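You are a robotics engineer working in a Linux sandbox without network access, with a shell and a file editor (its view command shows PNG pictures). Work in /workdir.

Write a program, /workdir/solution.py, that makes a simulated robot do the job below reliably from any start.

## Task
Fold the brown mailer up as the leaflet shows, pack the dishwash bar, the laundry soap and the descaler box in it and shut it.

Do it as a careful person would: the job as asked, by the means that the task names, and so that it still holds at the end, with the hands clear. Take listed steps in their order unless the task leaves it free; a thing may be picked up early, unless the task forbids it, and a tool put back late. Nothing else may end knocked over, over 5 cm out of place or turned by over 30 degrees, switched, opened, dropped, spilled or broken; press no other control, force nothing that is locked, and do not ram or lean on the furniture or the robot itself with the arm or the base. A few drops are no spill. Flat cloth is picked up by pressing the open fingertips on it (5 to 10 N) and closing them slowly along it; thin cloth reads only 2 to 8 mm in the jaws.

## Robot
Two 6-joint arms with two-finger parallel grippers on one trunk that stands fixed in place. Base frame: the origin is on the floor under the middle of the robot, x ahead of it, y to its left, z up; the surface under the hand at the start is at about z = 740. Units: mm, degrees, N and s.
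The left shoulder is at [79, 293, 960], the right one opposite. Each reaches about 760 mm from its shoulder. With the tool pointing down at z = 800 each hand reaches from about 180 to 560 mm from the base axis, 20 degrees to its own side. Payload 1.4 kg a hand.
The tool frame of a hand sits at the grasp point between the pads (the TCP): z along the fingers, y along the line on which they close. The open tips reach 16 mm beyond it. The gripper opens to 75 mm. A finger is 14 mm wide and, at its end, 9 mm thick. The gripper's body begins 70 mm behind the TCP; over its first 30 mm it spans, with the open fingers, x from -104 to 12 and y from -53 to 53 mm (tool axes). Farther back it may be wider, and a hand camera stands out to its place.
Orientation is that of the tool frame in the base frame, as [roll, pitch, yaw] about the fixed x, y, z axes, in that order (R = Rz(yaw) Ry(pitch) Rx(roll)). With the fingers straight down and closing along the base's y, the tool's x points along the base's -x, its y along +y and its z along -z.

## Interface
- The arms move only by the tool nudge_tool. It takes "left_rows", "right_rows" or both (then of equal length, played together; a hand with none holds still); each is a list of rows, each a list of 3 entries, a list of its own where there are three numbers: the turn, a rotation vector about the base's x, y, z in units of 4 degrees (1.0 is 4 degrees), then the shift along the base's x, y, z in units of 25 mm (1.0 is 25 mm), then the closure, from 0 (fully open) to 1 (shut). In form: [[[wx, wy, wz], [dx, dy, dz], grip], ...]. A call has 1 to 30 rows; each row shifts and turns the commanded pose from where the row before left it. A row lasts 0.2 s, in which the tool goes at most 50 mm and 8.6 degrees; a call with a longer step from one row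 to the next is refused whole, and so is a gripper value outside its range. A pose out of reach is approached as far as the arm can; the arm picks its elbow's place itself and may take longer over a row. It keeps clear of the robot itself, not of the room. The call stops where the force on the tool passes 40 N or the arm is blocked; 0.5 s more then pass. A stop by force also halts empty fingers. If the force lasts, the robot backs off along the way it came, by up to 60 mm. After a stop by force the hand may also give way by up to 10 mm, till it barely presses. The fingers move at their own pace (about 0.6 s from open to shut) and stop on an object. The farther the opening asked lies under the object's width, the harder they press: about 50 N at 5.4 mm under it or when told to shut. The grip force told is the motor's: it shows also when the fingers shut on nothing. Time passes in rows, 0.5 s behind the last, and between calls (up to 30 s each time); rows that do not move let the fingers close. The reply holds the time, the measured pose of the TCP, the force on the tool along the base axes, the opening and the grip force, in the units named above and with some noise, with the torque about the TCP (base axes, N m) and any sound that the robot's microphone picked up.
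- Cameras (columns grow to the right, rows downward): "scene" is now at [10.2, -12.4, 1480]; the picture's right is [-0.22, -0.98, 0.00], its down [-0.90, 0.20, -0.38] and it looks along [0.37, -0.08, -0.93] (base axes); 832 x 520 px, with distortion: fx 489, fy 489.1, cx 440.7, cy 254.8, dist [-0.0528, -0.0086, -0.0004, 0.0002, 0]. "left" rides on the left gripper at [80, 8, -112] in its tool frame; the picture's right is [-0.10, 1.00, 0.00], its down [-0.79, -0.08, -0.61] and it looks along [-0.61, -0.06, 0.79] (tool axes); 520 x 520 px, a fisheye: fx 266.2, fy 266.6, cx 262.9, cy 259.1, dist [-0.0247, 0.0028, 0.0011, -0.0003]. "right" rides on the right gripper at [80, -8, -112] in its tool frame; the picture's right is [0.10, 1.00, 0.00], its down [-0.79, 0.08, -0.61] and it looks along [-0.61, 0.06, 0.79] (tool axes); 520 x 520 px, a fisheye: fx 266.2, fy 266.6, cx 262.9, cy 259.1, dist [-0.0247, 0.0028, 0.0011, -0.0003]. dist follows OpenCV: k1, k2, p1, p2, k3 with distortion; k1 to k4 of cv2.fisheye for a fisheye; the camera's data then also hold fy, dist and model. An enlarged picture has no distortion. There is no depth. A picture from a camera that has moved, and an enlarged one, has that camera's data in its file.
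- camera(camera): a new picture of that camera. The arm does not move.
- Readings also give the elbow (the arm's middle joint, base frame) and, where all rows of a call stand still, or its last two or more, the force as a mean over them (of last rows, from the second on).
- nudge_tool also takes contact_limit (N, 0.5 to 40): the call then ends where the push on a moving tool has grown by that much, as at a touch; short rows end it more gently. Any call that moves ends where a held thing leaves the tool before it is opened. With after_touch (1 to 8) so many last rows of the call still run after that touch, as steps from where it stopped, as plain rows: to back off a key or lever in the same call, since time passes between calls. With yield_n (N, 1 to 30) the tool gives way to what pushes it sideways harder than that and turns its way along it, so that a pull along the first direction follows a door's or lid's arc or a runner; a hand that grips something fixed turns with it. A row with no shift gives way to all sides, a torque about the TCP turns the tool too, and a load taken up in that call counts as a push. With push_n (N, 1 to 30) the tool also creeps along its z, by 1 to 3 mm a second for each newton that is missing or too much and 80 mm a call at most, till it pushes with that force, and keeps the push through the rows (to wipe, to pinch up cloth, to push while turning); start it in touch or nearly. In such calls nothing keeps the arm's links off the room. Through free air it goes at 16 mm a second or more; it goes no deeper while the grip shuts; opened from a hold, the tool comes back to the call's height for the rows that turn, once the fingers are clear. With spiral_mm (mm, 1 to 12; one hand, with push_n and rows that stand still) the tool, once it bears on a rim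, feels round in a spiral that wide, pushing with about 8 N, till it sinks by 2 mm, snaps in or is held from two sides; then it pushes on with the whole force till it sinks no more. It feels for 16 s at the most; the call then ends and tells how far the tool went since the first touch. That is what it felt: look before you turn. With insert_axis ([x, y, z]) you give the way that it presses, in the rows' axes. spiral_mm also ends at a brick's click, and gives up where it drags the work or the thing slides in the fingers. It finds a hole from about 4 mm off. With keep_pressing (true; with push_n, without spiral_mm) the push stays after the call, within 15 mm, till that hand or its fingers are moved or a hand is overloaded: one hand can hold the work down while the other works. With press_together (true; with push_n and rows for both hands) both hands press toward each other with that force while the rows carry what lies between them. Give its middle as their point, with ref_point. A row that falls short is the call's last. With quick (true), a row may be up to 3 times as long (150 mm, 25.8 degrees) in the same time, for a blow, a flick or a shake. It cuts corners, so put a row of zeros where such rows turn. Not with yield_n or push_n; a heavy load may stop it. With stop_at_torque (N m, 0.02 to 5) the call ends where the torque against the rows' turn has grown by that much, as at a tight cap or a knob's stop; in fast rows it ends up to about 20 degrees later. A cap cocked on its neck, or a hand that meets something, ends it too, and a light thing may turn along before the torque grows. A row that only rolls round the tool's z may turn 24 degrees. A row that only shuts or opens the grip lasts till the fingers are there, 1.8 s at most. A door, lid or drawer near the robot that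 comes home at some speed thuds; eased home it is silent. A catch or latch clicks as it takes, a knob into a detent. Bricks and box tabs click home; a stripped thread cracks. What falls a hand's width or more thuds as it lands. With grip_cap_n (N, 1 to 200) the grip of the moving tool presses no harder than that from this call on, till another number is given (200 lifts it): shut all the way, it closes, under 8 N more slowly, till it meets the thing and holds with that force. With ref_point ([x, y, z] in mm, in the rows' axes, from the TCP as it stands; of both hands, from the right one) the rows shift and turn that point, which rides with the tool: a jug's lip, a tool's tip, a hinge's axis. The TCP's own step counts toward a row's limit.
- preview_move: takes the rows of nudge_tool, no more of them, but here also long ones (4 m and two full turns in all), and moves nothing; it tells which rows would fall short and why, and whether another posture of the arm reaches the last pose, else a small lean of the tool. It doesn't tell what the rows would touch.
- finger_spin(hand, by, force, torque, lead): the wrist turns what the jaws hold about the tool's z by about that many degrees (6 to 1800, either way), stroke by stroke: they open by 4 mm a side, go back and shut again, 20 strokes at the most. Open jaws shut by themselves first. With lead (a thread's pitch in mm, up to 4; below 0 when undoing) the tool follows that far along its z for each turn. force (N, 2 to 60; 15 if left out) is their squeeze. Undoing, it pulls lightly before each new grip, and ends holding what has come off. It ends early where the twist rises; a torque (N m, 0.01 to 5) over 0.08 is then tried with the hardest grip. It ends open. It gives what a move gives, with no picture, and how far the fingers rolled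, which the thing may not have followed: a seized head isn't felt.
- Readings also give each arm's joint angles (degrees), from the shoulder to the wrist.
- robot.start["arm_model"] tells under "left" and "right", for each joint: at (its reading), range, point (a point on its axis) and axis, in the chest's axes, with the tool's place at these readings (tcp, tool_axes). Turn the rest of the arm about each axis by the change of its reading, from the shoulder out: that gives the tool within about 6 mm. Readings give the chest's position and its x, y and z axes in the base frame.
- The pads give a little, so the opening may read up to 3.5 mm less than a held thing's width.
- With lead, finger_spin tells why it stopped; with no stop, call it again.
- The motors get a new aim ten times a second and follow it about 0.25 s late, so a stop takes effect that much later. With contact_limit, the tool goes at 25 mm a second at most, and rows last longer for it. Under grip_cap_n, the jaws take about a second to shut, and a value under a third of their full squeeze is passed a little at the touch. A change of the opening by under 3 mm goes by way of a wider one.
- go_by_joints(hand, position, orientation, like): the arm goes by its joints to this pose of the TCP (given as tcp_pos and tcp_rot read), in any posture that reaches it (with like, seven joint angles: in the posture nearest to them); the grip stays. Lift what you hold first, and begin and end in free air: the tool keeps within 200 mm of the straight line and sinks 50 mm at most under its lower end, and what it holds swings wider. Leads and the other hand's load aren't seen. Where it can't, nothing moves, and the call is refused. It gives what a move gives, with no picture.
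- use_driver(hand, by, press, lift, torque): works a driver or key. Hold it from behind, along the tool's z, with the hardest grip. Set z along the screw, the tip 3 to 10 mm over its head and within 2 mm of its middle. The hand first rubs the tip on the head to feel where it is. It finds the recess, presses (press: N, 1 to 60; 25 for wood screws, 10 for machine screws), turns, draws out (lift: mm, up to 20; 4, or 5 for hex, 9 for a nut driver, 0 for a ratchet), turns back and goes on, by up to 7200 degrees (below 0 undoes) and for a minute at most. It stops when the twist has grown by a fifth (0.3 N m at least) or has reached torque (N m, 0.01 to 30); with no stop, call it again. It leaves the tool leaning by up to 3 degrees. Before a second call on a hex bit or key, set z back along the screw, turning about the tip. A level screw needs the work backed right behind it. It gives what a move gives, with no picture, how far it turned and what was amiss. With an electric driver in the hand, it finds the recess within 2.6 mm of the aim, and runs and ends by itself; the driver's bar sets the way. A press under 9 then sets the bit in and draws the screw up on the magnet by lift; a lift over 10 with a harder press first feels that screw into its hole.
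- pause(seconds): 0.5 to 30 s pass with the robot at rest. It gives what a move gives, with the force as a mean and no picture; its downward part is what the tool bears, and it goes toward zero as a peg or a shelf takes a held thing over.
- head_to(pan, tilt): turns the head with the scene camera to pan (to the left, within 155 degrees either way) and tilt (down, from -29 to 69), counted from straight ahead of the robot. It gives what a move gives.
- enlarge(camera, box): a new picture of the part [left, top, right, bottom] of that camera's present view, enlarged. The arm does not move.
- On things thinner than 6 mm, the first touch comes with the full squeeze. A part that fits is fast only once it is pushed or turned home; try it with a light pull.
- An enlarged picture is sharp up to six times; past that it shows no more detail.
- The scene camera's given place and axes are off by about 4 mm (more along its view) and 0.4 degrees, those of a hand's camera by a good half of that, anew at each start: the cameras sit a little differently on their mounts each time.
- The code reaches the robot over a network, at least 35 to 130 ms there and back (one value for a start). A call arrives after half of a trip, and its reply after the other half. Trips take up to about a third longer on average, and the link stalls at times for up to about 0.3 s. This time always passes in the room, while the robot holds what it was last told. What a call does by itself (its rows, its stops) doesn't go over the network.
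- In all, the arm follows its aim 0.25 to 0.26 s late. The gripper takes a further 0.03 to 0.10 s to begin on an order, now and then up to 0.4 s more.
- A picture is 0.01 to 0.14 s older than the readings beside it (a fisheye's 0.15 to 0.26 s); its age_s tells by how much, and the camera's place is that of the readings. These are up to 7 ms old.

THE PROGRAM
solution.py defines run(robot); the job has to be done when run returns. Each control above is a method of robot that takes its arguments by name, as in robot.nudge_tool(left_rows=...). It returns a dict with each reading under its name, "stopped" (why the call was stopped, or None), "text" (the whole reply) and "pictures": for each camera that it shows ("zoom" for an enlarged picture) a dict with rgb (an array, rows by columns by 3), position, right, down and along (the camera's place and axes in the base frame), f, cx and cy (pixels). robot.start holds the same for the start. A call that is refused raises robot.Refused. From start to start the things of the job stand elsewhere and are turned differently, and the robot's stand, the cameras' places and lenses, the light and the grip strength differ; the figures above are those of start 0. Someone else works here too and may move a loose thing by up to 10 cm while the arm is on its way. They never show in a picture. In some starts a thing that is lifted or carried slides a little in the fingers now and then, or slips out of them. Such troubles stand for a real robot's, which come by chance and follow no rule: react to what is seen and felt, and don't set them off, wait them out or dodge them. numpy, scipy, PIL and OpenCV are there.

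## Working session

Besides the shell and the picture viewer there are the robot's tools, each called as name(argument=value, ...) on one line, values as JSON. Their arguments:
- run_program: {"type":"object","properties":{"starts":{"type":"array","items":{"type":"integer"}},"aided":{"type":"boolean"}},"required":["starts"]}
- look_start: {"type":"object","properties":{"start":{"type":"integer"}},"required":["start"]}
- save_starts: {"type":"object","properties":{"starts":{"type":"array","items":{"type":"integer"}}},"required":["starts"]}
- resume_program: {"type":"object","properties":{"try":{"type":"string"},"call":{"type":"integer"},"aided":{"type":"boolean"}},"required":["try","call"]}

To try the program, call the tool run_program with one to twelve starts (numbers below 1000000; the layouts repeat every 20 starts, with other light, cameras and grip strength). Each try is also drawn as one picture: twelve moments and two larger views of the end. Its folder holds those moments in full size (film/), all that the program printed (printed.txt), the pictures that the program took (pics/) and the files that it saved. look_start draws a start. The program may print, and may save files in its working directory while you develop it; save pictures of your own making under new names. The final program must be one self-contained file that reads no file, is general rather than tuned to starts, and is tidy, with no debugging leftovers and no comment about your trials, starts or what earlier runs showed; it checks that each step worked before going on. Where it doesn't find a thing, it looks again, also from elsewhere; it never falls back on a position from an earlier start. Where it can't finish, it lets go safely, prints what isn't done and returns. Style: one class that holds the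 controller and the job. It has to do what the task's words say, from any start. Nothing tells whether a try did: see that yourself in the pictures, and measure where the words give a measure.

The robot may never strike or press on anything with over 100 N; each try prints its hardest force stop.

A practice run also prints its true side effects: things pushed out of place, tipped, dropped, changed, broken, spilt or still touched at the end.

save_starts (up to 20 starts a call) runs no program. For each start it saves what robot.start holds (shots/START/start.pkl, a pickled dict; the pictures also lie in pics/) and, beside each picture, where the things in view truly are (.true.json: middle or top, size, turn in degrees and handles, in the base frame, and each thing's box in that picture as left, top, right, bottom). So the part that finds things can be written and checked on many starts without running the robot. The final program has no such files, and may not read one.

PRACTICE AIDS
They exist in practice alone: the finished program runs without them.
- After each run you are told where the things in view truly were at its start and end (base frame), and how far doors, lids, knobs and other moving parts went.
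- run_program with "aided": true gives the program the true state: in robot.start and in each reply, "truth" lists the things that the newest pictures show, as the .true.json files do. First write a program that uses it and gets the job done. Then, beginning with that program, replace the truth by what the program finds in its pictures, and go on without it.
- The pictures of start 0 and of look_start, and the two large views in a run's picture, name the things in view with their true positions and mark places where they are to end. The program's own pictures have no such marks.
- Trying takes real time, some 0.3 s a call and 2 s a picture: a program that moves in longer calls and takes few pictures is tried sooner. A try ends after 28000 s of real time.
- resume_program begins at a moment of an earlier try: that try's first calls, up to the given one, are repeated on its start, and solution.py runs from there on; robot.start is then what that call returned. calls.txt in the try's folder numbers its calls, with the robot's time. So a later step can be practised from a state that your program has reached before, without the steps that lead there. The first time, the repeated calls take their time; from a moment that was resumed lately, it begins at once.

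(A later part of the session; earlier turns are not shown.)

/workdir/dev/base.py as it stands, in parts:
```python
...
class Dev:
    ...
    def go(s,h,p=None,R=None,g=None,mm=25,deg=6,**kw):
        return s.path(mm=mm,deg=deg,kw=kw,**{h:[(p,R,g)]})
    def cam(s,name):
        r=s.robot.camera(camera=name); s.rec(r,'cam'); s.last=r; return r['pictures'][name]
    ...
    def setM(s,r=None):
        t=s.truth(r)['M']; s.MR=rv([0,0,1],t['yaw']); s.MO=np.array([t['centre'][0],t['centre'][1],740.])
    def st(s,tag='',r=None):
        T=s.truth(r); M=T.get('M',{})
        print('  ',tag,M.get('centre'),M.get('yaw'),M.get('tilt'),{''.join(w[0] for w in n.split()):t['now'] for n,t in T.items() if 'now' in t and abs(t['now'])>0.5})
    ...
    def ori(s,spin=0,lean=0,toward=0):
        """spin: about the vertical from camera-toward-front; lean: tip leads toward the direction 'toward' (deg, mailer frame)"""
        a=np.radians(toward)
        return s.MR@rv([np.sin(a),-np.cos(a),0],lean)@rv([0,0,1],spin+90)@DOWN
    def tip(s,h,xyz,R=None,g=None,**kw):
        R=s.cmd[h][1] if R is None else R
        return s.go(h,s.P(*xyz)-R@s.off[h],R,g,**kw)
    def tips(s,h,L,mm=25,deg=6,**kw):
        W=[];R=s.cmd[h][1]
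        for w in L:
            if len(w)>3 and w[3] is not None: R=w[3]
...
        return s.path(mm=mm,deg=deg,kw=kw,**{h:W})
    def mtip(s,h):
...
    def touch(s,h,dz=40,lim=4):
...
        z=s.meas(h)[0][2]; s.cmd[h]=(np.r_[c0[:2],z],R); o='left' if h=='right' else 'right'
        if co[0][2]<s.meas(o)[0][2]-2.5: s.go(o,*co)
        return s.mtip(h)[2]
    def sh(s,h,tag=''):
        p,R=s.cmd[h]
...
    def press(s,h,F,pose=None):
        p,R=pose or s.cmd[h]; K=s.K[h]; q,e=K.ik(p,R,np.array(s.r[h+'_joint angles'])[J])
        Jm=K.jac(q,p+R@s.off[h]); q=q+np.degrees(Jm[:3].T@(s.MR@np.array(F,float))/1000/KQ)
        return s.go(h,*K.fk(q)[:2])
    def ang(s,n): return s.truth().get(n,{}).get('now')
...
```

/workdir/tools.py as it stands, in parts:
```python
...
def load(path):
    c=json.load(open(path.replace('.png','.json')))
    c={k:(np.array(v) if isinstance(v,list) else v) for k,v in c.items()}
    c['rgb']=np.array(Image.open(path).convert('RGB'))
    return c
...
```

```bash
cd /workdir && ls && ls dev runs && cat dev/base.py && cat kin.py && cat tools.py && cat mont.py
```

```text
dev
kin.py
mont.py
pics
runs
shots
solution.py
start0
tmp
tools.py
dev:
base.py
e1.py
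e2.py
e3.py
e4.py

runs:
002_start1
003_start19
004_start14
005_start14
006_start12
007_start12
008_start12
009_start12
010_start12
011_start12
012_start12
013_start12
import numpy as np, pickle, cv2
from scipy.spatial.transform import Rotation as Rot
np.set_printoptions(precision=1,suppress=True,linewidth=200)
def proj(c,P):
    d=np.asarray(P,float)-c['position']
    x=d@c['right'];y=d@c['down'];z=d@c['along']
    m=c.get('model')
    if m=='fisheye':
        r=np.hypot(x,y)+1e-9; th=np.arctan2(r,z); k=c['dist']
        td=th*(1+k[0]*th**2+k[1]*th**4+k[2]*th**6+k[3]*th**8)
        x=x/r*td;y=y/r*td
    else:
        x=x/z;y=y/z
        if m=='radial':
            k=c['dist'];r2=x*x+y*y;s=1+k[0]*r2+k[1]*r2*r2+k[4]*r2**3
            x,y=x*s+2*k[2]*x*y+k[3]*(r2+2*x*x),y*s+k[2]*(r2+2*y*y)+2*k[3]*x*y
    return np.stack([c['cx']+c['f']*x,c['cy']+c.get('fy',c['f'])*y],-1)
def rv(axis,deg):
    a=np.asarray(axis,float); return Rot.from_rotvec(a/np.linalg.norm(a)*np.radians(deg)).as_matrix()
DOWN=np.diag([-1.,1,-1])
J=[0,1,3,4,5,6]
def rotm(a,t):
    K=np.array([[0,-a[2],a[1]],[a[2],0,-a[0]],[-a[1],a[0],0]]); return np.eye(3)+np.sin(t)*K+(1-np.cos(t))*K@K
class Kin:
    def __init__(s,h,AM):
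        m=AM[h]; s.q0=np.array(m['at'])[J]; s.rng=np.array(m['range'])[J]
        s.pt=np.array(m['point'])[J]+[0,0,960]; s.ax=np.array(m['axis'])[J]; s.ax/=np.linalg.norm(s.ax,axis=1)[:,None]
        s.p0=np.array(m['tcp'])+[0,0,960]; s.R0=Rot.from_matrix(np.array(m['tool_axes']).T).as_matrix()
    def fk(s,q):
        R=np.eye(3);t=np.zeros(3);P=[];A=[]
        for i in range(6):
            P.append(R@s.pt[i]+t);A.append(R@s.ax[i])
            r=rotm(s.ax[i],np.radians(q[i]-s.q0[i])); t=t+R@(s.pt[i]-r@s.pt[i]); R=R@r
        return R@s.p0+t,R@s.R0,np.array(P),np.array(A)
    def jac(s,q,pt=None):
        p,R,P,A=s.fk(q); return np.vstack([np.cross(A,(p if pt is None else pt)-P).T,A.T])
    def ik(s,p,R,q=None,n=40):
        q=np.array(s.q0 if q is None else q,float)
        for _ in range(n):
            p1,R1,P,A=s.fk(q); e=np.r_[p-p1,200*Rot.from_matrix(R@R1.T).as_rotvec()]
            if np.linalg.norm(e)<.02: break
            Jm=np.vstack([np.cross(A,p1-P).T,200*A.T]); dq=np.degrees(np.linalg.solve(Jm.T@Jm+25*np.eye(6),Jm.T@e))
            q=np.clip(q+dq*min(1,20/np.abs(dq).max()),s.rng[:,0],s.rng[:,1])
        return q,np.linalg.norm(e)
KQ=np.array([340,400,400,14,14,13.])
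class Short(Exception): pass
class Dev:
    strict=True
    def __init__(s,robot):
        s.robot=robot; s.r=robot.start; s.log=[]; s.K={h:Kin(h,robot.start['arm_model']) for h in ('left','right')}; s.off={h:np.array([0,0,16.]) for h in s.K}
        s.cmd={h:s.meas(h) for h in ('left','right')}
        s.grip={h:1-s.r[h+'_gripper_width']/75 for h in ('left','right')}
        s.grip={h:float(np.clip(g,0,1)) for h,g in s.grip.items()}
    def meas(s,h):
        return np.array(s.r[h+'_tcp_pos'],float),Rot.from_euler('xyz',s.r[h+'_tcp_rot'],degrees=True).as_matrix()
    def rec(s,r,tag=''):
        s.log.append((tag,{k:v for k,v in r.items() if k!='pictures'},{h:s.cmd[h] for h in s.cmd},{n:{k:v for k,v in p.items() if k!='rgb'} for n,p in r.get('pictures',{}).items()}))
        pickle.dump(s.log,open('log.pkl','wb'))
    def show(s,h,tag=''):
        p,R=s.meas(h); cp,cR=s.cmd[h]
        print(tag,h,'t',s.r['t'],'pos',p,'err',p-cp,'rerr',np.degrees(Rot.from_matrix(R@cR.T).as_rotvec()),'F',s.r[h+'_contact_force'],'w',s.r[h+'_gripper_width'],'q',s.r[h+'_joint angles'],s.r['stopped'] or '')
    def path(s,mm=25,deg=6,kw={},**W):
        """W: hand -> list of (pos,R,grip) waypoints of equal count"""
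        rows={h:[] for h in W}
        n=len(next(iter(W.values())))
        for i in range(n):
            k=1;seg={}
            for h in W:
                p,R,g=W[h][i]; p0,R0=s.cmd[h]
                p=p0 if p is None else np.array(p,float); R=R0 if R is None else R; g=s.grip[h] if g is None else g
                w=np.degrees(Rot.from_matrix(R@R0.T).as_rotvec())
                k=max(k,int(np.ceil(np.linalg.norm(p-p0)/mm)),int(np.ceil(np.linalg.norm(w)/deg)))
                seg[h]=(w,p-p0,s.grip[h],g); s.cmd[h]=(p,R); s.grip[h]=g
            for h,(w,d,g0,g) in seg.items():
                rows[h]+=[[(w/4/k).tolist(),(d/25/k).tolist(),float(g0+(g-g0)*(j+1)/k)] for j in range(k)]
        N=len(next(iter(rows.values())))
        for a in range(0,N,30):
            s.r=s.robot.nudge_tool(**{h+'_rows':rows[h][a:a+30] for h in rows},**kw); s.rec(s.r,'move')
            for l in s.r['text'].split('\n'):
                if 'out of reach' in l:
                    print('SHORT',l[:220]); h=l.split()[0]; s.cmd[h]=s.meas(h)
                    if s.strict: raise Short
            if s.r['stopped']:
                print('STOP',s.r['stopped'][:170]) if 'as much as was asked' not in s.r['stopped'] else None
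                for h in s.cmd: s.cmd[h]=s.meas(h)
                break
        return s.r
    def go(s,h,p=None,R=None,g=None,mm=25,deg=6,**kw):
        return s.path(mm=mm,deg=deg,kw=kw,**{h:[(p,R,g)]})
    def cam(s,name):
        r=s.robot.camera(camera=name); s.rec(r,'cam'); s.last=r; return r['pictures'][name]
    def zoom(s,P,half,c=None):
        if c is None: c=s.cam('scene')
        u,v=proj(c,P); w=half*c['f']/((np.array(P)-c['position'])@c['along'])
        u=np.clip(u,w,832-w); v=np.clip(v,w*.625,520-w*.625)
        r=s.robot.enlarge(camera='scene',box=[int(u-w),int(v-w*.625),int(u+w),int(v+w*.625)]); s.rec(r,'zoom'); s.last=r
        return r['pictures']['zoom']
    def truth(s,r=None):
        r=r or s.r; return {t['name'].replace('brown mailer ','').replace('brown mailer','M'):t for t in r['truth']}
    def setM(s,r=None):
        t=s.truth(r)['M']; s.MR=rv([0,0,1],t['yaw']); s.MO=np.array([t['centre'][0],t['centre'][1],740.])
    def st(s,tag='',r=None):
        T=s.truth(r); M=T.get('M',{})
        print('  ',tag,M.get('centre'),M.get('yaw'),M.get('tilt'),{''.join(w[0] for w in n.split()):t['now'] for n,t in T.items() if 'now' in t and abs(t['now'])>0.5})
    def P(s,x,y,z): return s.MO+s.MR@np.array([x,y,z],float)
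    def ori(s,spin=0,lean=0,toward=0):
        """spin: about the vertical from camera-toward-front; lean: tip leads toward the direction 'toward' (deg, mailer frame)"""
        a=np.radians(toward)
        return s.MR@rv([np.sin(a),-np.cos(a),0],lean)@rv([0,0,1],spin+90)@DOWN
    def tip(s,h,xyz,R=None,g=None,**kw):
        R=s.cmd[h][1] if R is None else R
        return s.go(h,s.P(*xyz)-R@s.off[h],R,g,**kw)
    def tips(s,h,L,mm=25,deg=6,**kw):
        W=[];R=s.cmd[h][1]
        for w in L:
            if len(w)>3 and w[3] is not None: R=w[3]
            W.append((s.P(*w[:3])-R@s.off[h],R,w[4] if len(w)>4 else None))
        return s.path(mm=mm,deg=deg,kw=kw,**{h:W})
    def mtip(s,h):
        p,R=s.meas(h); return s.MR.T@(p+R@s.off[h]-s.MO)
    def touch(s,h,dz=40,lim=4):
        c0,R=s.cmd[h]; co=s.cmd['left' if h=='right' else 'right']; s.go(h,c0-[0,0,dz],contact_limit=lim)
        z=s.meas(h)[0][2]; s.cmd[h]=(np.r_[c0[:2],z],R); o='left' if h=='right' else 'right'
        if co[0][2]<s.meas(o)[0][2]-2.5: s.go(o,*co)
        return s.mtip(h)[2]
    def sh(s,h,tag=''):
        p,R=s.cmd[h]
        print(tag,h,'cmd',s.MR.T@(p+R@s.off[h]-s.MO),'tip',s.mtip(h),'F',s.MR.T@s.r[h+'_contact_force'],'w',s.r[h+'_gripper_width'],(s.r['stopped'] or '')[:150])
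    def press(s,h,F,pose=None):
        p,R=pose or s.cmd[h]; K=s.K[h]; q,e=K.ik(p,R,np.array(s.r[h+'_joint angles'])[J])
        Jm=K.jac(q,p+R@s.off[h]); q=q+np.degrees(Jm[:3].T@(s.MR@np.array(F,float))/1000/KQ)
        return s.go(h,*K.fk(q)[:2])
    def ang(s,n): return s.truth().get(n,{}).get('now')
    def defl(s,h):
        """force from the joints' give"""
        K=s.K[h]; q0=np.array(s.r[h+'_joint angles'])[J]; p,R=s.meas(h); qm,_=K.ik(p,R,q0); qc,_=K.ik(*s.cmd[h],q0)
        return np.radians(qm-qc)*KQ
    def hzoom(s,name,P,half=45,c=None):
        if c is None: c=s.cam(name)
        u,v=proj(c,P); u=np.clip(u,half,520-half); v=np.clip(v,half,520-half)
        r=s.robot.enlarge(camera=name,box=[int(u-half),int(v-half),int(u+half),int(v+half)]); s.rec(r,'zoom'); s.last=r
        return r['pictures']['zoom']
import numpy as np, pickle
from scipy.spatial.transform import Rotation as Rot
np.set_printoptions(precision=2,suppress=True,linewidth=200)
AM=pickle.load(open('/workdir/shots/0/start.pkl','rb'))['arm_model']
J=[0,1,3,4,5,6]
def rotm(a,t):
    K=np.array([[0,-a[2],a[1]],[a[2],0,-a[0]],[-a[1],a[0],0]]); return np.eye(3)+np.sin(t)*K+(1-np.cos(t))*K@K
class Kin:
    def __init__(s,h,AM=AM):
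        m=AM[h]; s.q0=np.array(m['at'])[J]; s.rng=np.array(m['range'])[J]
        s.pt=np.array(m['point'])[J]+[0,0,960]; s.ax=np.array(m['axis'])[J]; s.ax/=np.linalg.norm(s.ax,axis=1)[:,None]
        s.p0=np.array(m['tcp'])+[0,0,960]; s.R0=Rot.from_matrix(np.array(m['tool_axes']).T).as_matrix()
    def fk(s,q):
        R=np.eye(3);t=np.zeros(3);P=[];A=[]
        for i in range(6):
            P.append(R@s.pt[i]+t);A.append(R@s.ax[i])
            r=rotm(s.ax[i],np.radians(q[i]-s.q0[i])); t=t+R@(s.pt[i]-r@s.pt[i]); R=R@r
        return R@s.p0+t,R@s.R0,np.array(P),np.array(A)
    def jac(s,q,pt=None):
        p,R,P,A=s.fk(q); return np.vstack([np.cross(A,(p if pt is None else pt)-P).T,A.T])
    def ik(s,p,R,q=None,n=40):
        q=np.array(s.q0 if q is None else q,float)
        for _ in range(n):
            p1,R1,P,A=s.fk(q); e=np.r_[p-p1,200*Rot.from_matrix(R@R1.T).as_rotvec()]
            if np.linalg.norm(e)<.02: break
            Jm=np.vstack([np.cross(A,p1-P).T,200*A.T]); dq=np.degrees(np.linalg.solve(Jm.T@Jm+25*np.eye(6),Jm.T@e))
            q=np.clip(q+dq*min(1,20/np.abs(dq).max()),s.rng[:,0],s.rng[:,1])
        return q,np.linalg.norm(e)
import numpy as np, json, cv2
from PIL import Image
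def load(path):
    c=json.load(open(path.replace('.png','.json')))
    c={k:(np.array(v) if isinstance(v,list) else v) for k,v in c.items()}
    c['rgb']=np.array(Image.open(path).convert('RGB'))
    return c
def proj(c,P):
    d=np.asarray(P,float)-c['position']
    x=d@c['right'];y=d@c['down'];z=d@c['along']
    m=c.get('model')
    if m=='fisheye':
        r=np.hypot(x,y)+1e-9; th=np.arctan2(r,z); k=c['dist']
        td=th*(1+k[0]*th**2+k[1]*th**4+k[2]*th**6+k[3]*th**8)
        x=x/r*td;y=y/r*td
    else:
        x=x/z;y=y/z
        if m=='radial':
            k=c['dist'];r2=x*x+y*y;s=1+k[0]*r2+k[1]*r2*r2+k[4]*r2**3
            x,y=x*s+2*k[2]*x*y+k[3]*(r2+2*x*x),y*s+k[2]*(r2+2*y*y)+2*k[3]*x*y
    return np.stack([c['cx']+c['f']*x,c['cy']+c.get('fy',c['f'])*y],-1)
def ray(c,uv):
    uv=np.atleast_2d(np.asarray(uv,float))
    K=np.array([[c['f'],0,c['cx']],[0,c.get('fy',c['f']),c['cy']],[0,0,1]])
    m=c.get('model')
    if m=='fisheye': xy=cv2.fisheye.undistortPoints(uv[:,None],K,np.array(c['dist'],float))[:,0]
    elif m=='radial': xy=cv2.undistortPoints(uv[:,None],K,np.array(c['dist'],float))[:,0]
    else: xy=(uv-[c['cx'],c['cy']])/c['f']
    return xy[:,:1]*c['right']+xy[:,1:]*c['down']+c['along']
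def onz(c,uv,z):
    d=ray(c,uv); return c['position']+d*((z-c['position'][2])/d[:,2:])
import sys
from PIL import Image, ImageDraw
import numpy as np
# usage: mont.py out cols width run file...
out,cols,w,run=sys.argv[1],int(sys.argv[2]),int(sys.argv[3]),sys.argv[4]
import glob,os
if run=='last': run=sorted(glob.glob('runs/*'))[-1]
elif not os.path.isdir(run): run=glob.glob(f'runs/{int(run):03d}_*')[0]
fs=[]
for a in sys.argv[5:]:
    fs+=sorted(glob.glob(f'{run}/pics/{int(a):03d}_*.png')) if a.isdigit() else sorted(glob.glob(f'{run}/pics/{a}.png'))
ims=[]
for f in fs:
    im=Image.open(f).convert('RGB'); h=int(w*.625)
    s=min(w/im.width,h/im.height) if any('zoom' in g or 'scene' in g for g in fs) else w/im.width
    im=im.resize((int(im.width*s),int(im.height*s)),Image.LANCZOS)
    a=np.array(im).astype(float); a=255*(a/255)**0.75; im=Image.fromarray(a.astype(np.uint8))
    ImageDraw.Draw(im).text((3,3),os.path.basename(f)[:-4],fill=(255,255,0)); ims.append(im)
H=max(i.height for i in ims)
W=Image.new('RGB',(w*cols,H*((len(ims)+cols-1)//cols)))
for i,im in enumerate(ims): W.paste(im,((i%cols)*w,(i//cols)*H))
W.save(f'tmp/{out}.png'); print(len(ims),W.size)
```

View /workdir/start0/pics/000_scene.png

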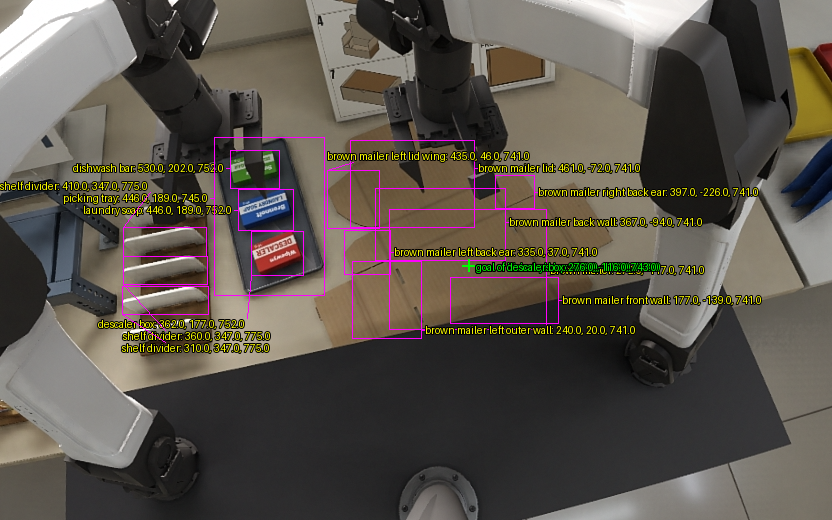

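```bash
cd /workdir && cat dev/e3.py; ls tmp pics; cat runs/012_start12/printed.txt | cut -c1-220 | head -60; python3 -c "
import pickle
s=pickle.load(open('shots/12/start.pkl','rb'))
print(s['arm_model']['right'])
import json
for t in json.load(open('shots/12/pics/000_scene.true.json')): print(t)
"
```

```text
import time
def run(robot):
    d=Dev(robot); d.MR=rv([0,0,1],-90); d.MO=np.array([0,0,740.])
    d.go('left',[300,480,1000]); d.go('right',[400,-150,900])
    out=[]
    def pv(h,W):
        rows=[];p0,R0=d.cmd[h]
        for p,R in W:
            rows.append([(np.degrees(Rot.from_matrix(R@R0.T).as_rotvec())/4).tolist(),((np.array(p)-p0)/25).tolist(),1]); p0,R0=np.array(p,float),R
        try: r=robot.preview_move(**{h+'_rows':rows})
        except robot.Refused as e: return 'REF '+str(e)
        return r['text']
    t0=time.time()
    for spin in (0,45,90,135,-45,-75):
      for lean,tow in ((0,0),(25,90),(25,-90)):
        for z in (745,790,860):
            R=d.ori(spin,lean,tow)
            W=[(np.array([x,-200,z])-16*R[:,2],R) for x in [400]+list(range(380,60,-20))]
            t=pv('right',W); out.append((spin,lean,tow,z,W,t))
            if len(out)<4: print(spin,lean,tow,z,t)
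    print(time.time()-t0)
    pickle.dump(out,open('pv.pkl','wb'))
    d.go('right',[300,-200,800],d.ori(0,0,0)); d.cam('right')
    d.go('right',[330,-200,790],d.ori(0,35,-90)); d.cam('right')
pics:

tmp:
a.png
all0.png
all1.png
b.png
rect.png
rect.py
 left cmd [-82.5   1.5 -15.4] tip [-63.8  -1.2  -0.7] F [ 0.3 -2.5 15.4] w 0.0 
 right cmd [182.  92.   1.] tip [182.4  92.3   1. ] F [ 1.6 -1.7  0.3] w 74.5 
 right cmd [147.  92.   1.] tip [164.2  91.3   0.9] F [ 6.6 -1.8  0.2] w 74.5 
 left cmd [-82.5   1.5 -15.4] tip [-62.7  -1.2  -1.3] F [-0.7 -0.4 20. ] w 0.0 
    [376.0, -55.0, 741.0] -97.0 0 {'rbe': 0.7}
2 [164.1  91.7   1.8] 1.1 [-2.5  1.9  1.   0.2  0.9 -0.3]
4 [164.   91.7   3.3] 2.3 [-2.4  3.3 -0.2  0.3  0.9 -0.4]
8 [149.3  91.8   8.3] 0.9 [-0.3  1.6 -0.3  0.1  0.1 -0.2]
15 [146.7  91.7  14.2] 0.9 [-0.3  1.1  3.1 -0.1  0.1 -0.1]
25 [142.2  93.5  25.1] 0.9 [-0.   2.6 -1.2 -0.1  0.1 -0.1]
 right cmd [182.   92.   -0.2] tip [181.5  92.   -0.5] F [ 0.2 -0.1  0.1] w 74.5 
 right cmd [147.   92.   -0.5] tip [165.   91.8   4.2] F [ 7.7 -0.1  8. ] w 74.5 
 left cmd [-82.5   1.5 -15.4] tip [-61.9  -1.3  -1.5] F [ 2.4 -0.8 18.5] w 0.0 
    [376.0, -56.0, 741.0] -97.0 0 {'rbe': 5.6}
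2 [165.   92.3   4.9] 5.9 [-3.7 -1.9  1.6  0.3  0.9 -0.3]
4 [164.5  92.6   6.1] 6.2 [-2.9 -0.6  1.1  0.3  0.9 -0.3]
8 [164.3  92.7   8.3] 8.0 [-3.   0.4  2.9  0.2  0.9 -0.3]
15 [163.3  93.   15.4] 14.8 [-3.3  0.4  3.3  0.1  0.9 -0.3]
25 [158.8  93.   27.5] 27.0 [-2.5  0.9 -0.8  0.3  0.9 -0.3]
free 7.6
regrip 8.1
at 40 [158.9  93.9  26.3] 29.3 [-2.4  0.8  1.1 -0.   0.4 -0.2]
back 11.0
pause 11.0
at 65 [138.9  92.2  45.5] 57.4 [-1.7 -0.5 -0.3  0.2  0.5 -0.2]
back 24.8
pause 24.8
at 90 [105.5  92.6  49.6] 91.1 [-1.  -0.6  1.2 -0.   0.1 -0.1]
back 44.6
pause 44.6
at 115 [87.2 92.1 48.2] 112.4 [-1.3 -0.8  1.   0.   0.  -0.1]
back 56.3
pause 56.3
at 140 [69.1 91.7 35. ] 138.5 [-0.8 -0.4  0.4  0.  -0.  -0.1]
back 70.9
pause 70.9
at 160 [60.1 92.  19.6] 159.8 [-1.  -0.1  0.2  0.  -0.1 -0.1]
back 82.2
pause 82.2
   pause [376.0, -56.0, 741.0] -97.0 0 {'rbe': 82.2}
   pause [376.0, -56.0, 741.0] -97.0 0 {'rbe': 82.2}
{'at': [42.26, 13.52, 0.0, 83.48, 82.81, 89.77, 42.11], 'range': [[-148.0, 173.0], [-88.0, 118.0], [0.0, 0.0], [2.0, 175.0], [-88.0, 88.0], [2.0, 178.0], [-118.0, 118.0]], 'point': [[60.0, -300.0, -40.9], [74.8, -286.5, 0.0], [74.8, -286.5, 0.0], [120.5, -245.0, 256.7], [305.9, -76.6, 286.4], [335.3, -49.9, 212.5], [306.1, -76.2, 177.1]], 'axis': [[0.0, 0.0, 1.0], [-0.6725, 0.7401, 0.0], [0.0, 0.0, 0.0], [-0.6725, 0.7401, 0.0], [-0.6725, 0.7401, 0.0], [-0.7401, -0.6725, -0.0033], [-0.0002, 0.0052, -1.0]], 'slides': [False, False, False, False, False, False, False], 'tcp': [262.0, -75.7, 46.1], 'tool_axes': [[-1.0, -0.0027, 0.0002], [-0.0027, 1.0, 0.0052], [-0.0002, 0.0052, -1.0]]}
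time_s
things
```

```bash
cd /workdir && ls runs/*/pics | head -120 | tr '\n' ' '; python3 -c "
import json
j=json.load(open('shots/12/pics/000_scene.true.json'))
for t in j['things']: print(t)
"; cat dev/e2.py
```

```text
runs/002_start1/pics: 000_left.json 000_left.png 000_right.json 000_right.png 000_scene.json 000_scene.png  runs/003_start19/pics: 000_left.json 000_left.png 000_right.json 000_right.png 000_scene.json 000_scene.png 003_scene.json 003_scene.png 004_zoom.json 004_zoom.png 005_zoom.json 005_zoom.png 006_zoom.json 006_zoom.png 007_zoom.json 007_zoom.png 008_zoom.json 008_zoom.png 010_scene.json 010_scene.png 011_zoom.json 011_zoom.png 012_zoom.json 012_zoom.png 013_zoom.json 013_zoom.png 014_zoom.json 014_zoom.png 015_zoom.json 015_zoom.png 016_zoom.json 016_zoom.png 017_zoom.json 017_zoom.png  runs/004_start14/pics: 000_left.json 000_left.png 000_right.json 000_right.png 000_scene.json 000_scene.png 004_scene.json 004_scene.png 010_zoom.json 010_zoom.png 014_zoom.json 014_zoom.png 019_zoom.json 019_zoom.png 024_zoom.json 024_zoom.png 026_right.json 026_right.png 031_right.json 031_right.png 047_right.json 047_right.png 048_zoom.json 048_zoom.png 055_right.json 055_right.png  runs/005_start14/pics: 000_left.json 000_left.png 000_right.json 000_right.png 000_scene.json 000_scene.png 007_scene.json 007_scene.png 013_zoom.json 013_zoom.png 015_zoom.json 015_zoom.png 017_zoom.json 017_zoom.png 024_zoom.json 024_zoom.png 032_zoom.json 032_zoom.png 035_zoom.json 035_zoom.png  runs/006_start12/pics: 000_left.json 000_left.png 000_right.json 000_right.png 000_scene.json 000_scene.png 007_scene.json 007_scene.png 013_zoom.json 013_zoom.png 015_zoom.json 015_zoom.png 017_zoom.json 017_zoom.png 024_zoom.json 024_zoom.png 032_zoom.json 032_zoom.png 035_zoom.json 035_zoom.png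  runs/007_start12/pics: 000_left.json 000_left.png 000_right.json {'name': 'brown mailer', 'centre': [376.0, -54.0, 741.0], 'size': [216.0, 133.0, 3.0], 'yaw': -97.0, 'tilt': 0, 'foot_top_z': [740.0, 743.0], 'box': [450, 247, 590, 355]}
{'name': 'dishwash bar', 'centre': [590.0, 147.0, 752.0], 'size': [75.0, 48.0, 17.0], 'yaw': 8.0, 'tilt': 0, 'foot_top_z': [744.0, 761.0], 'box': [422, 158, 449, 195]}
{'name': 'brown mailer inside', 'top': [380.0, -55.0, 743.0], 'size': [172.0, 106.0], 'yaw': -97.0}
{'name': 'laundry soap', 'centre': [572.0, 230.0, 752.0], 'size': [80.0, 45.0, 16.0], 'yaw': 12.0, 'tilt': 0, 'foot_top_z': [744.0, 760.0], 'box': [379, 157, 404, 195]}
{'name': 'descaler box', 'centre': [555.0, 313.0, 752.0], 'size': [70.0, 50.0, 16.0], 'yaw': 15.0, 'tilt': 0, 'foot_top_z': [744.0, 760.0], 'box': [334, 158, 362, 193]}
{'name': 'bath cleaner card', 'centre': [296.0, 624.0, 778.0], 'size': [90.0, 64.0, 1.0], 'yaw': -90.0, 'tilt': 89, 'foot_top_z': [746.0, 810.0], 'box': [98, 236, 159, 263]}
{'name': 'shelf divider', 'centre': [360.0, 447.0, 775.0], 'size': [5.0, 111.0, 55.0], 'yaw': 0.0, 'tilt': 0, 'foot_top_z': [748.0, 803.0], 'box': [205, 226, 273, 255]}
{'name': 'floor wash card', 'centre': [296.0, 736.0, 778.0], 'size': [90.0, 64.0, 1.0], 'yaw': -90.0, 'tilt': 89, 'foot_top_z': [746.0, 810.0], 'box': [79, 232, 106, 251]}
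{'name': 'shelf divider', 'centre': [410.0, 447.0, 775.0], 'size': [5.0, 111.0, 55.0], 'yaw': 0.0, 'tilt': 0, 'foot_top_z': [748.0, 803.0], 'box': [217, 203, 283, 232]}
{'name': 'brown mailer front wall', 'centre': [279.0, -42.0, 741.0], 'moves': 'turns', 'axis': [0.13, 0.99, 0.0], 'pivot': [310.0, -46.0, 741.0], 'now': 0.0, 'shut_open': [90.0, 0.0], 'box': [438, 312, 575, 391]}
{'name': 'brown mailer right front ear', 'centre': [263.0, -175.0, 741.0], 'handles': [[264.0, -200.0, 741.0]], 'moves': 'turns', 'axis': [-0.99, 0.13, 0.0], 'pivot': [265.0, -146.0, 741.0], 'now': -0.0, 'shut_open': [90.0, 0.0], 'box': [566, 355, 613, 396]}
{'name': 'shelf divider', 'centre': [460.0, 447.0, 775.0], 'size': [5.0, 111.0, 55.0], 'yaw': 0.0, 'tilt': 0, 'foot_top_z': [748.0, 803.0], 'box': [229, 180, 293, 209]}
{'name': 'card holder', 'centre': [295.0, 792.0, 750.0], 'size': [450.0, 36.0, 20.0], 'yaw': -90.0, 'tilt': 0, 'foot_top_z': [740.0, 760.0], 'box': [87, 242, 173, 277]}
{'name': 'divider holder', 'centre': [460.0, 447.0, 750.0], 'size': [110.0, 240.0, 20.0], 'yaw': -90.0, 'tilt': 0, 'foot_top_z': [740.0, 760.0], 'box': [212, 158, 315, 265]}
{'name': 'brown mailer right outer wall', 'centre': [358.0, -193.0, 741.0], 'moves': 'turns', 'axis': [-0.99, 0.13, 0.0], 'pivot': [362.0, -162.0, 741.0], 'now': 0.0, 'shut_open': [90.0, 0.0], 'box': [577, 295, 630, 369]}
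{'name': 'brown mailer left front ear', 'centre': [298.0, 92.0, 741.0], 'handles': [[305.0, 116.0, 741.0]], 'moves': 'turns', 'axis': [0.99, -0.13, 0.0], 'pivot': [292.0, 63.0, 741.0], 'now': -0.0, 'shut_open': [90.0, 0.0], 'box': [407, 303, 451, 346]}
def run(robot):
    d=Dev(robot); d.setM()
    robot.head_to(pan=-15,tilt=62)
    d.go('right',[400,-300,900],None,0)
    d.tip('left',(-60,0,40),d.ori(0,20,0),1)
    z=d.touch('left',80); d.press('left',(0,0,-22)); d.sh('left')
    c=d.cam('scene'); d.off['right']=np.array([0,-37.5,16])
    N='right back ear'
    for lean,push in ((8,20),(3,20),(12,24)):
        d.tip('right',(182,92,25),d.ori(0,lean,180))
        z=d.touch('right',50); d.sh('right')
        d.tip('right',(167-push,92,z),mm=5); d.sh('right'); d.sh('left'); d.st()
        def arc(a,r=62,h=0): return (105+r*np.cos(np.radians(a))-push,92,z+r*np.sin(np.radians(a))-h)
        for a in (2,4,8,15,25):
            d.tips('right',[arc(a)],mm=1.5); print(a,d.mtip('right'),d.ang(N),d.defl('right').round(2))
        if d.ang(N)>10: break
    else: return
    d.tips('right',[(178,92,z+24),(178,92,z+1.5)]); print('free',d.ang(N))
    push=2
    d.tips('right',[arc(15,h=12)]); print('regrip',d.ang(N))
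    for A in (40,65,90,115,140,160):
        def pt(a): return arc(a,h=12) if a<=90 else (105+50*np.cos(np.radians(a))+1,92,z+50*np.sin(np.radians(a))+3)
        d.tips('right',[pt(a) for a in np.arange(20,A,10)]+[pt(A)]); print('at',A,d.mtip('right'),d.ang(N),d.defl('right').round(2))
        if A in(90,140): d.zoom(d.P(130,80,20),130,c)
        d.tips('right',[pt(a) for a in np.arange(A,14,-10)]+[(178,92,8)]); print('back',d.ang(N))
        d.r=robot.pause(seconds=2); print('pause',d.ang(N))
    d.zoom(d.P(130,80,20),130,c)
    for t in (5,10):
        d.r=robot.pause(seconds=t); d.st('pause')
```

View /workdir/shots/12/pics/000_right.png

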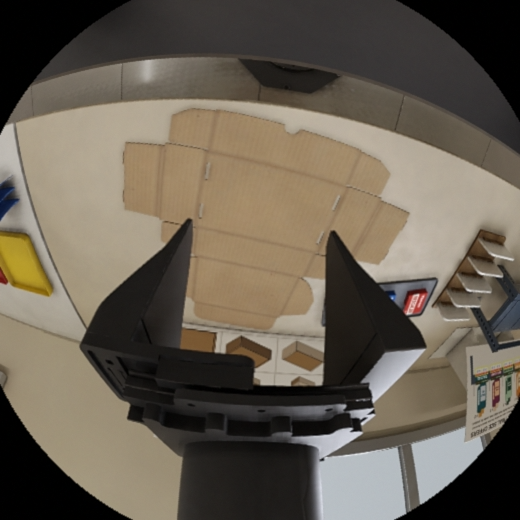

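```bash
cd /workdir && python3 -c "
import json
for s in range(20):
    T={}
    for c in ('scene','left','right'):
        for t in json.load(open(f'shots/{s}/pics/000_{c}.true.json'))['things']: T[t['name']]=t
    f=lambda n:(T[n]['centre'][:2],T[n].get('yaw')) if n in T else None
    print(s,f('brown mailer'),f('picking tray'),[n for n in T if 'leaf' in n or 'instr' in n])
"
cat > dev/e5.py <<'E'
def run(robot):
    d=Dev(robot); d.setM()
    robot.head_to(pan=-15,tilt=62)
    d.go('right',[400,-300,900],None,1)
    d.cam('right')
    d.tip('left',(-70,0,40),d.ori(0,20,0),1)
    d.cam('left')
    z=d.touch('left',80); d.press('left',(0,0,-18)); d.sh('left')
    N='right back ear'
    for spin,lean,push in ((0,0,16),(0,8,16),(0,0,8),(-45,0,16),(-80,0,16),(-80,-6,16),(-80,6,16),(-80,-6,8)):
        try: d.tip('right',(190,92,20),d.ori(spin,lean,180))
        except Short: continue
        if lean==0 and push==16: d.cam('right')
        z=d.touch('right',50)
        x0=167+6
        d.tip('right',(x0-push,92,z-1),mm=5); a=d.mtip('right'); F=d.MR.T@d.r['right_contact_force']; a0=d.ang(N)
        d.tip('right',(x0-push,92,z+8),mm=2); b=d.mtip('right')
        print(spin,lean,push,'z',round(z,1),'in',a,F,a0,'up',b,d.ang(N))
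        d.tips('right',[(190,92,z+12)])
        if (d.ang(N) or 0)>1:
            d.tips('right',[(190,92,z+25),(150,92,z+25),(150,92,z-1),(150,92,z+25)]); print(d.ang(N))
    d.st()
E
cat dev/base.py dev/e5.py > solution.py
```

```text
0 ([272.0, -117.0], -77.0) ([446.0, 189.0], 98.0) []
1 ([221.0, -178.0], -94.0) ([317.0, 180.0], -91.0) []
2 ([325.0, -84.0], -100.0) ([486.0, 230.0], 94.0) []
3 ([286.0, -107.0], -83.0) ([373.0, 280.0], 89.0) []
4 ([285.0, -275.0], -74.0) None []
5 ([302.0, -256.0], -55.0) None []
6 ([282.0, -136.0], -116.0) ([352.0, 254.0], -105.0) []
7 ([284.0, -142.0], -83.0) ([346.0, 203.0], -100.0) []
8 ([235.0, -159.0], -92.0) ([345.0, 267.0], 74.0) []
9 ([383.0, -268.0], -71.0) None []
10 ([306.0, -153.0], -72.0) ([520.0, 291.0], 87.0) []
11 ([285.0, -186.0], -88.0) None []
12 ([376.0, -54.0], -97.0) None []
13 ([332.0, -106.0], -83.0) ([431.0, 230.0], 75.0) []
14 ([324.0, -141.0], -85.0) None []
15 ([320.0, -86.0], -61.0) ([357.0, 256.0], -102.0) []
16 ([271.0, -28.0], -122.0) None []
17 ([333.0, -169.0], -89.0) None []
18 ([266.0, -117.0], -72.0) ([426.0, 241.0], 79.0) []
19 ([432.0, -200.0], -97.0) None []
```

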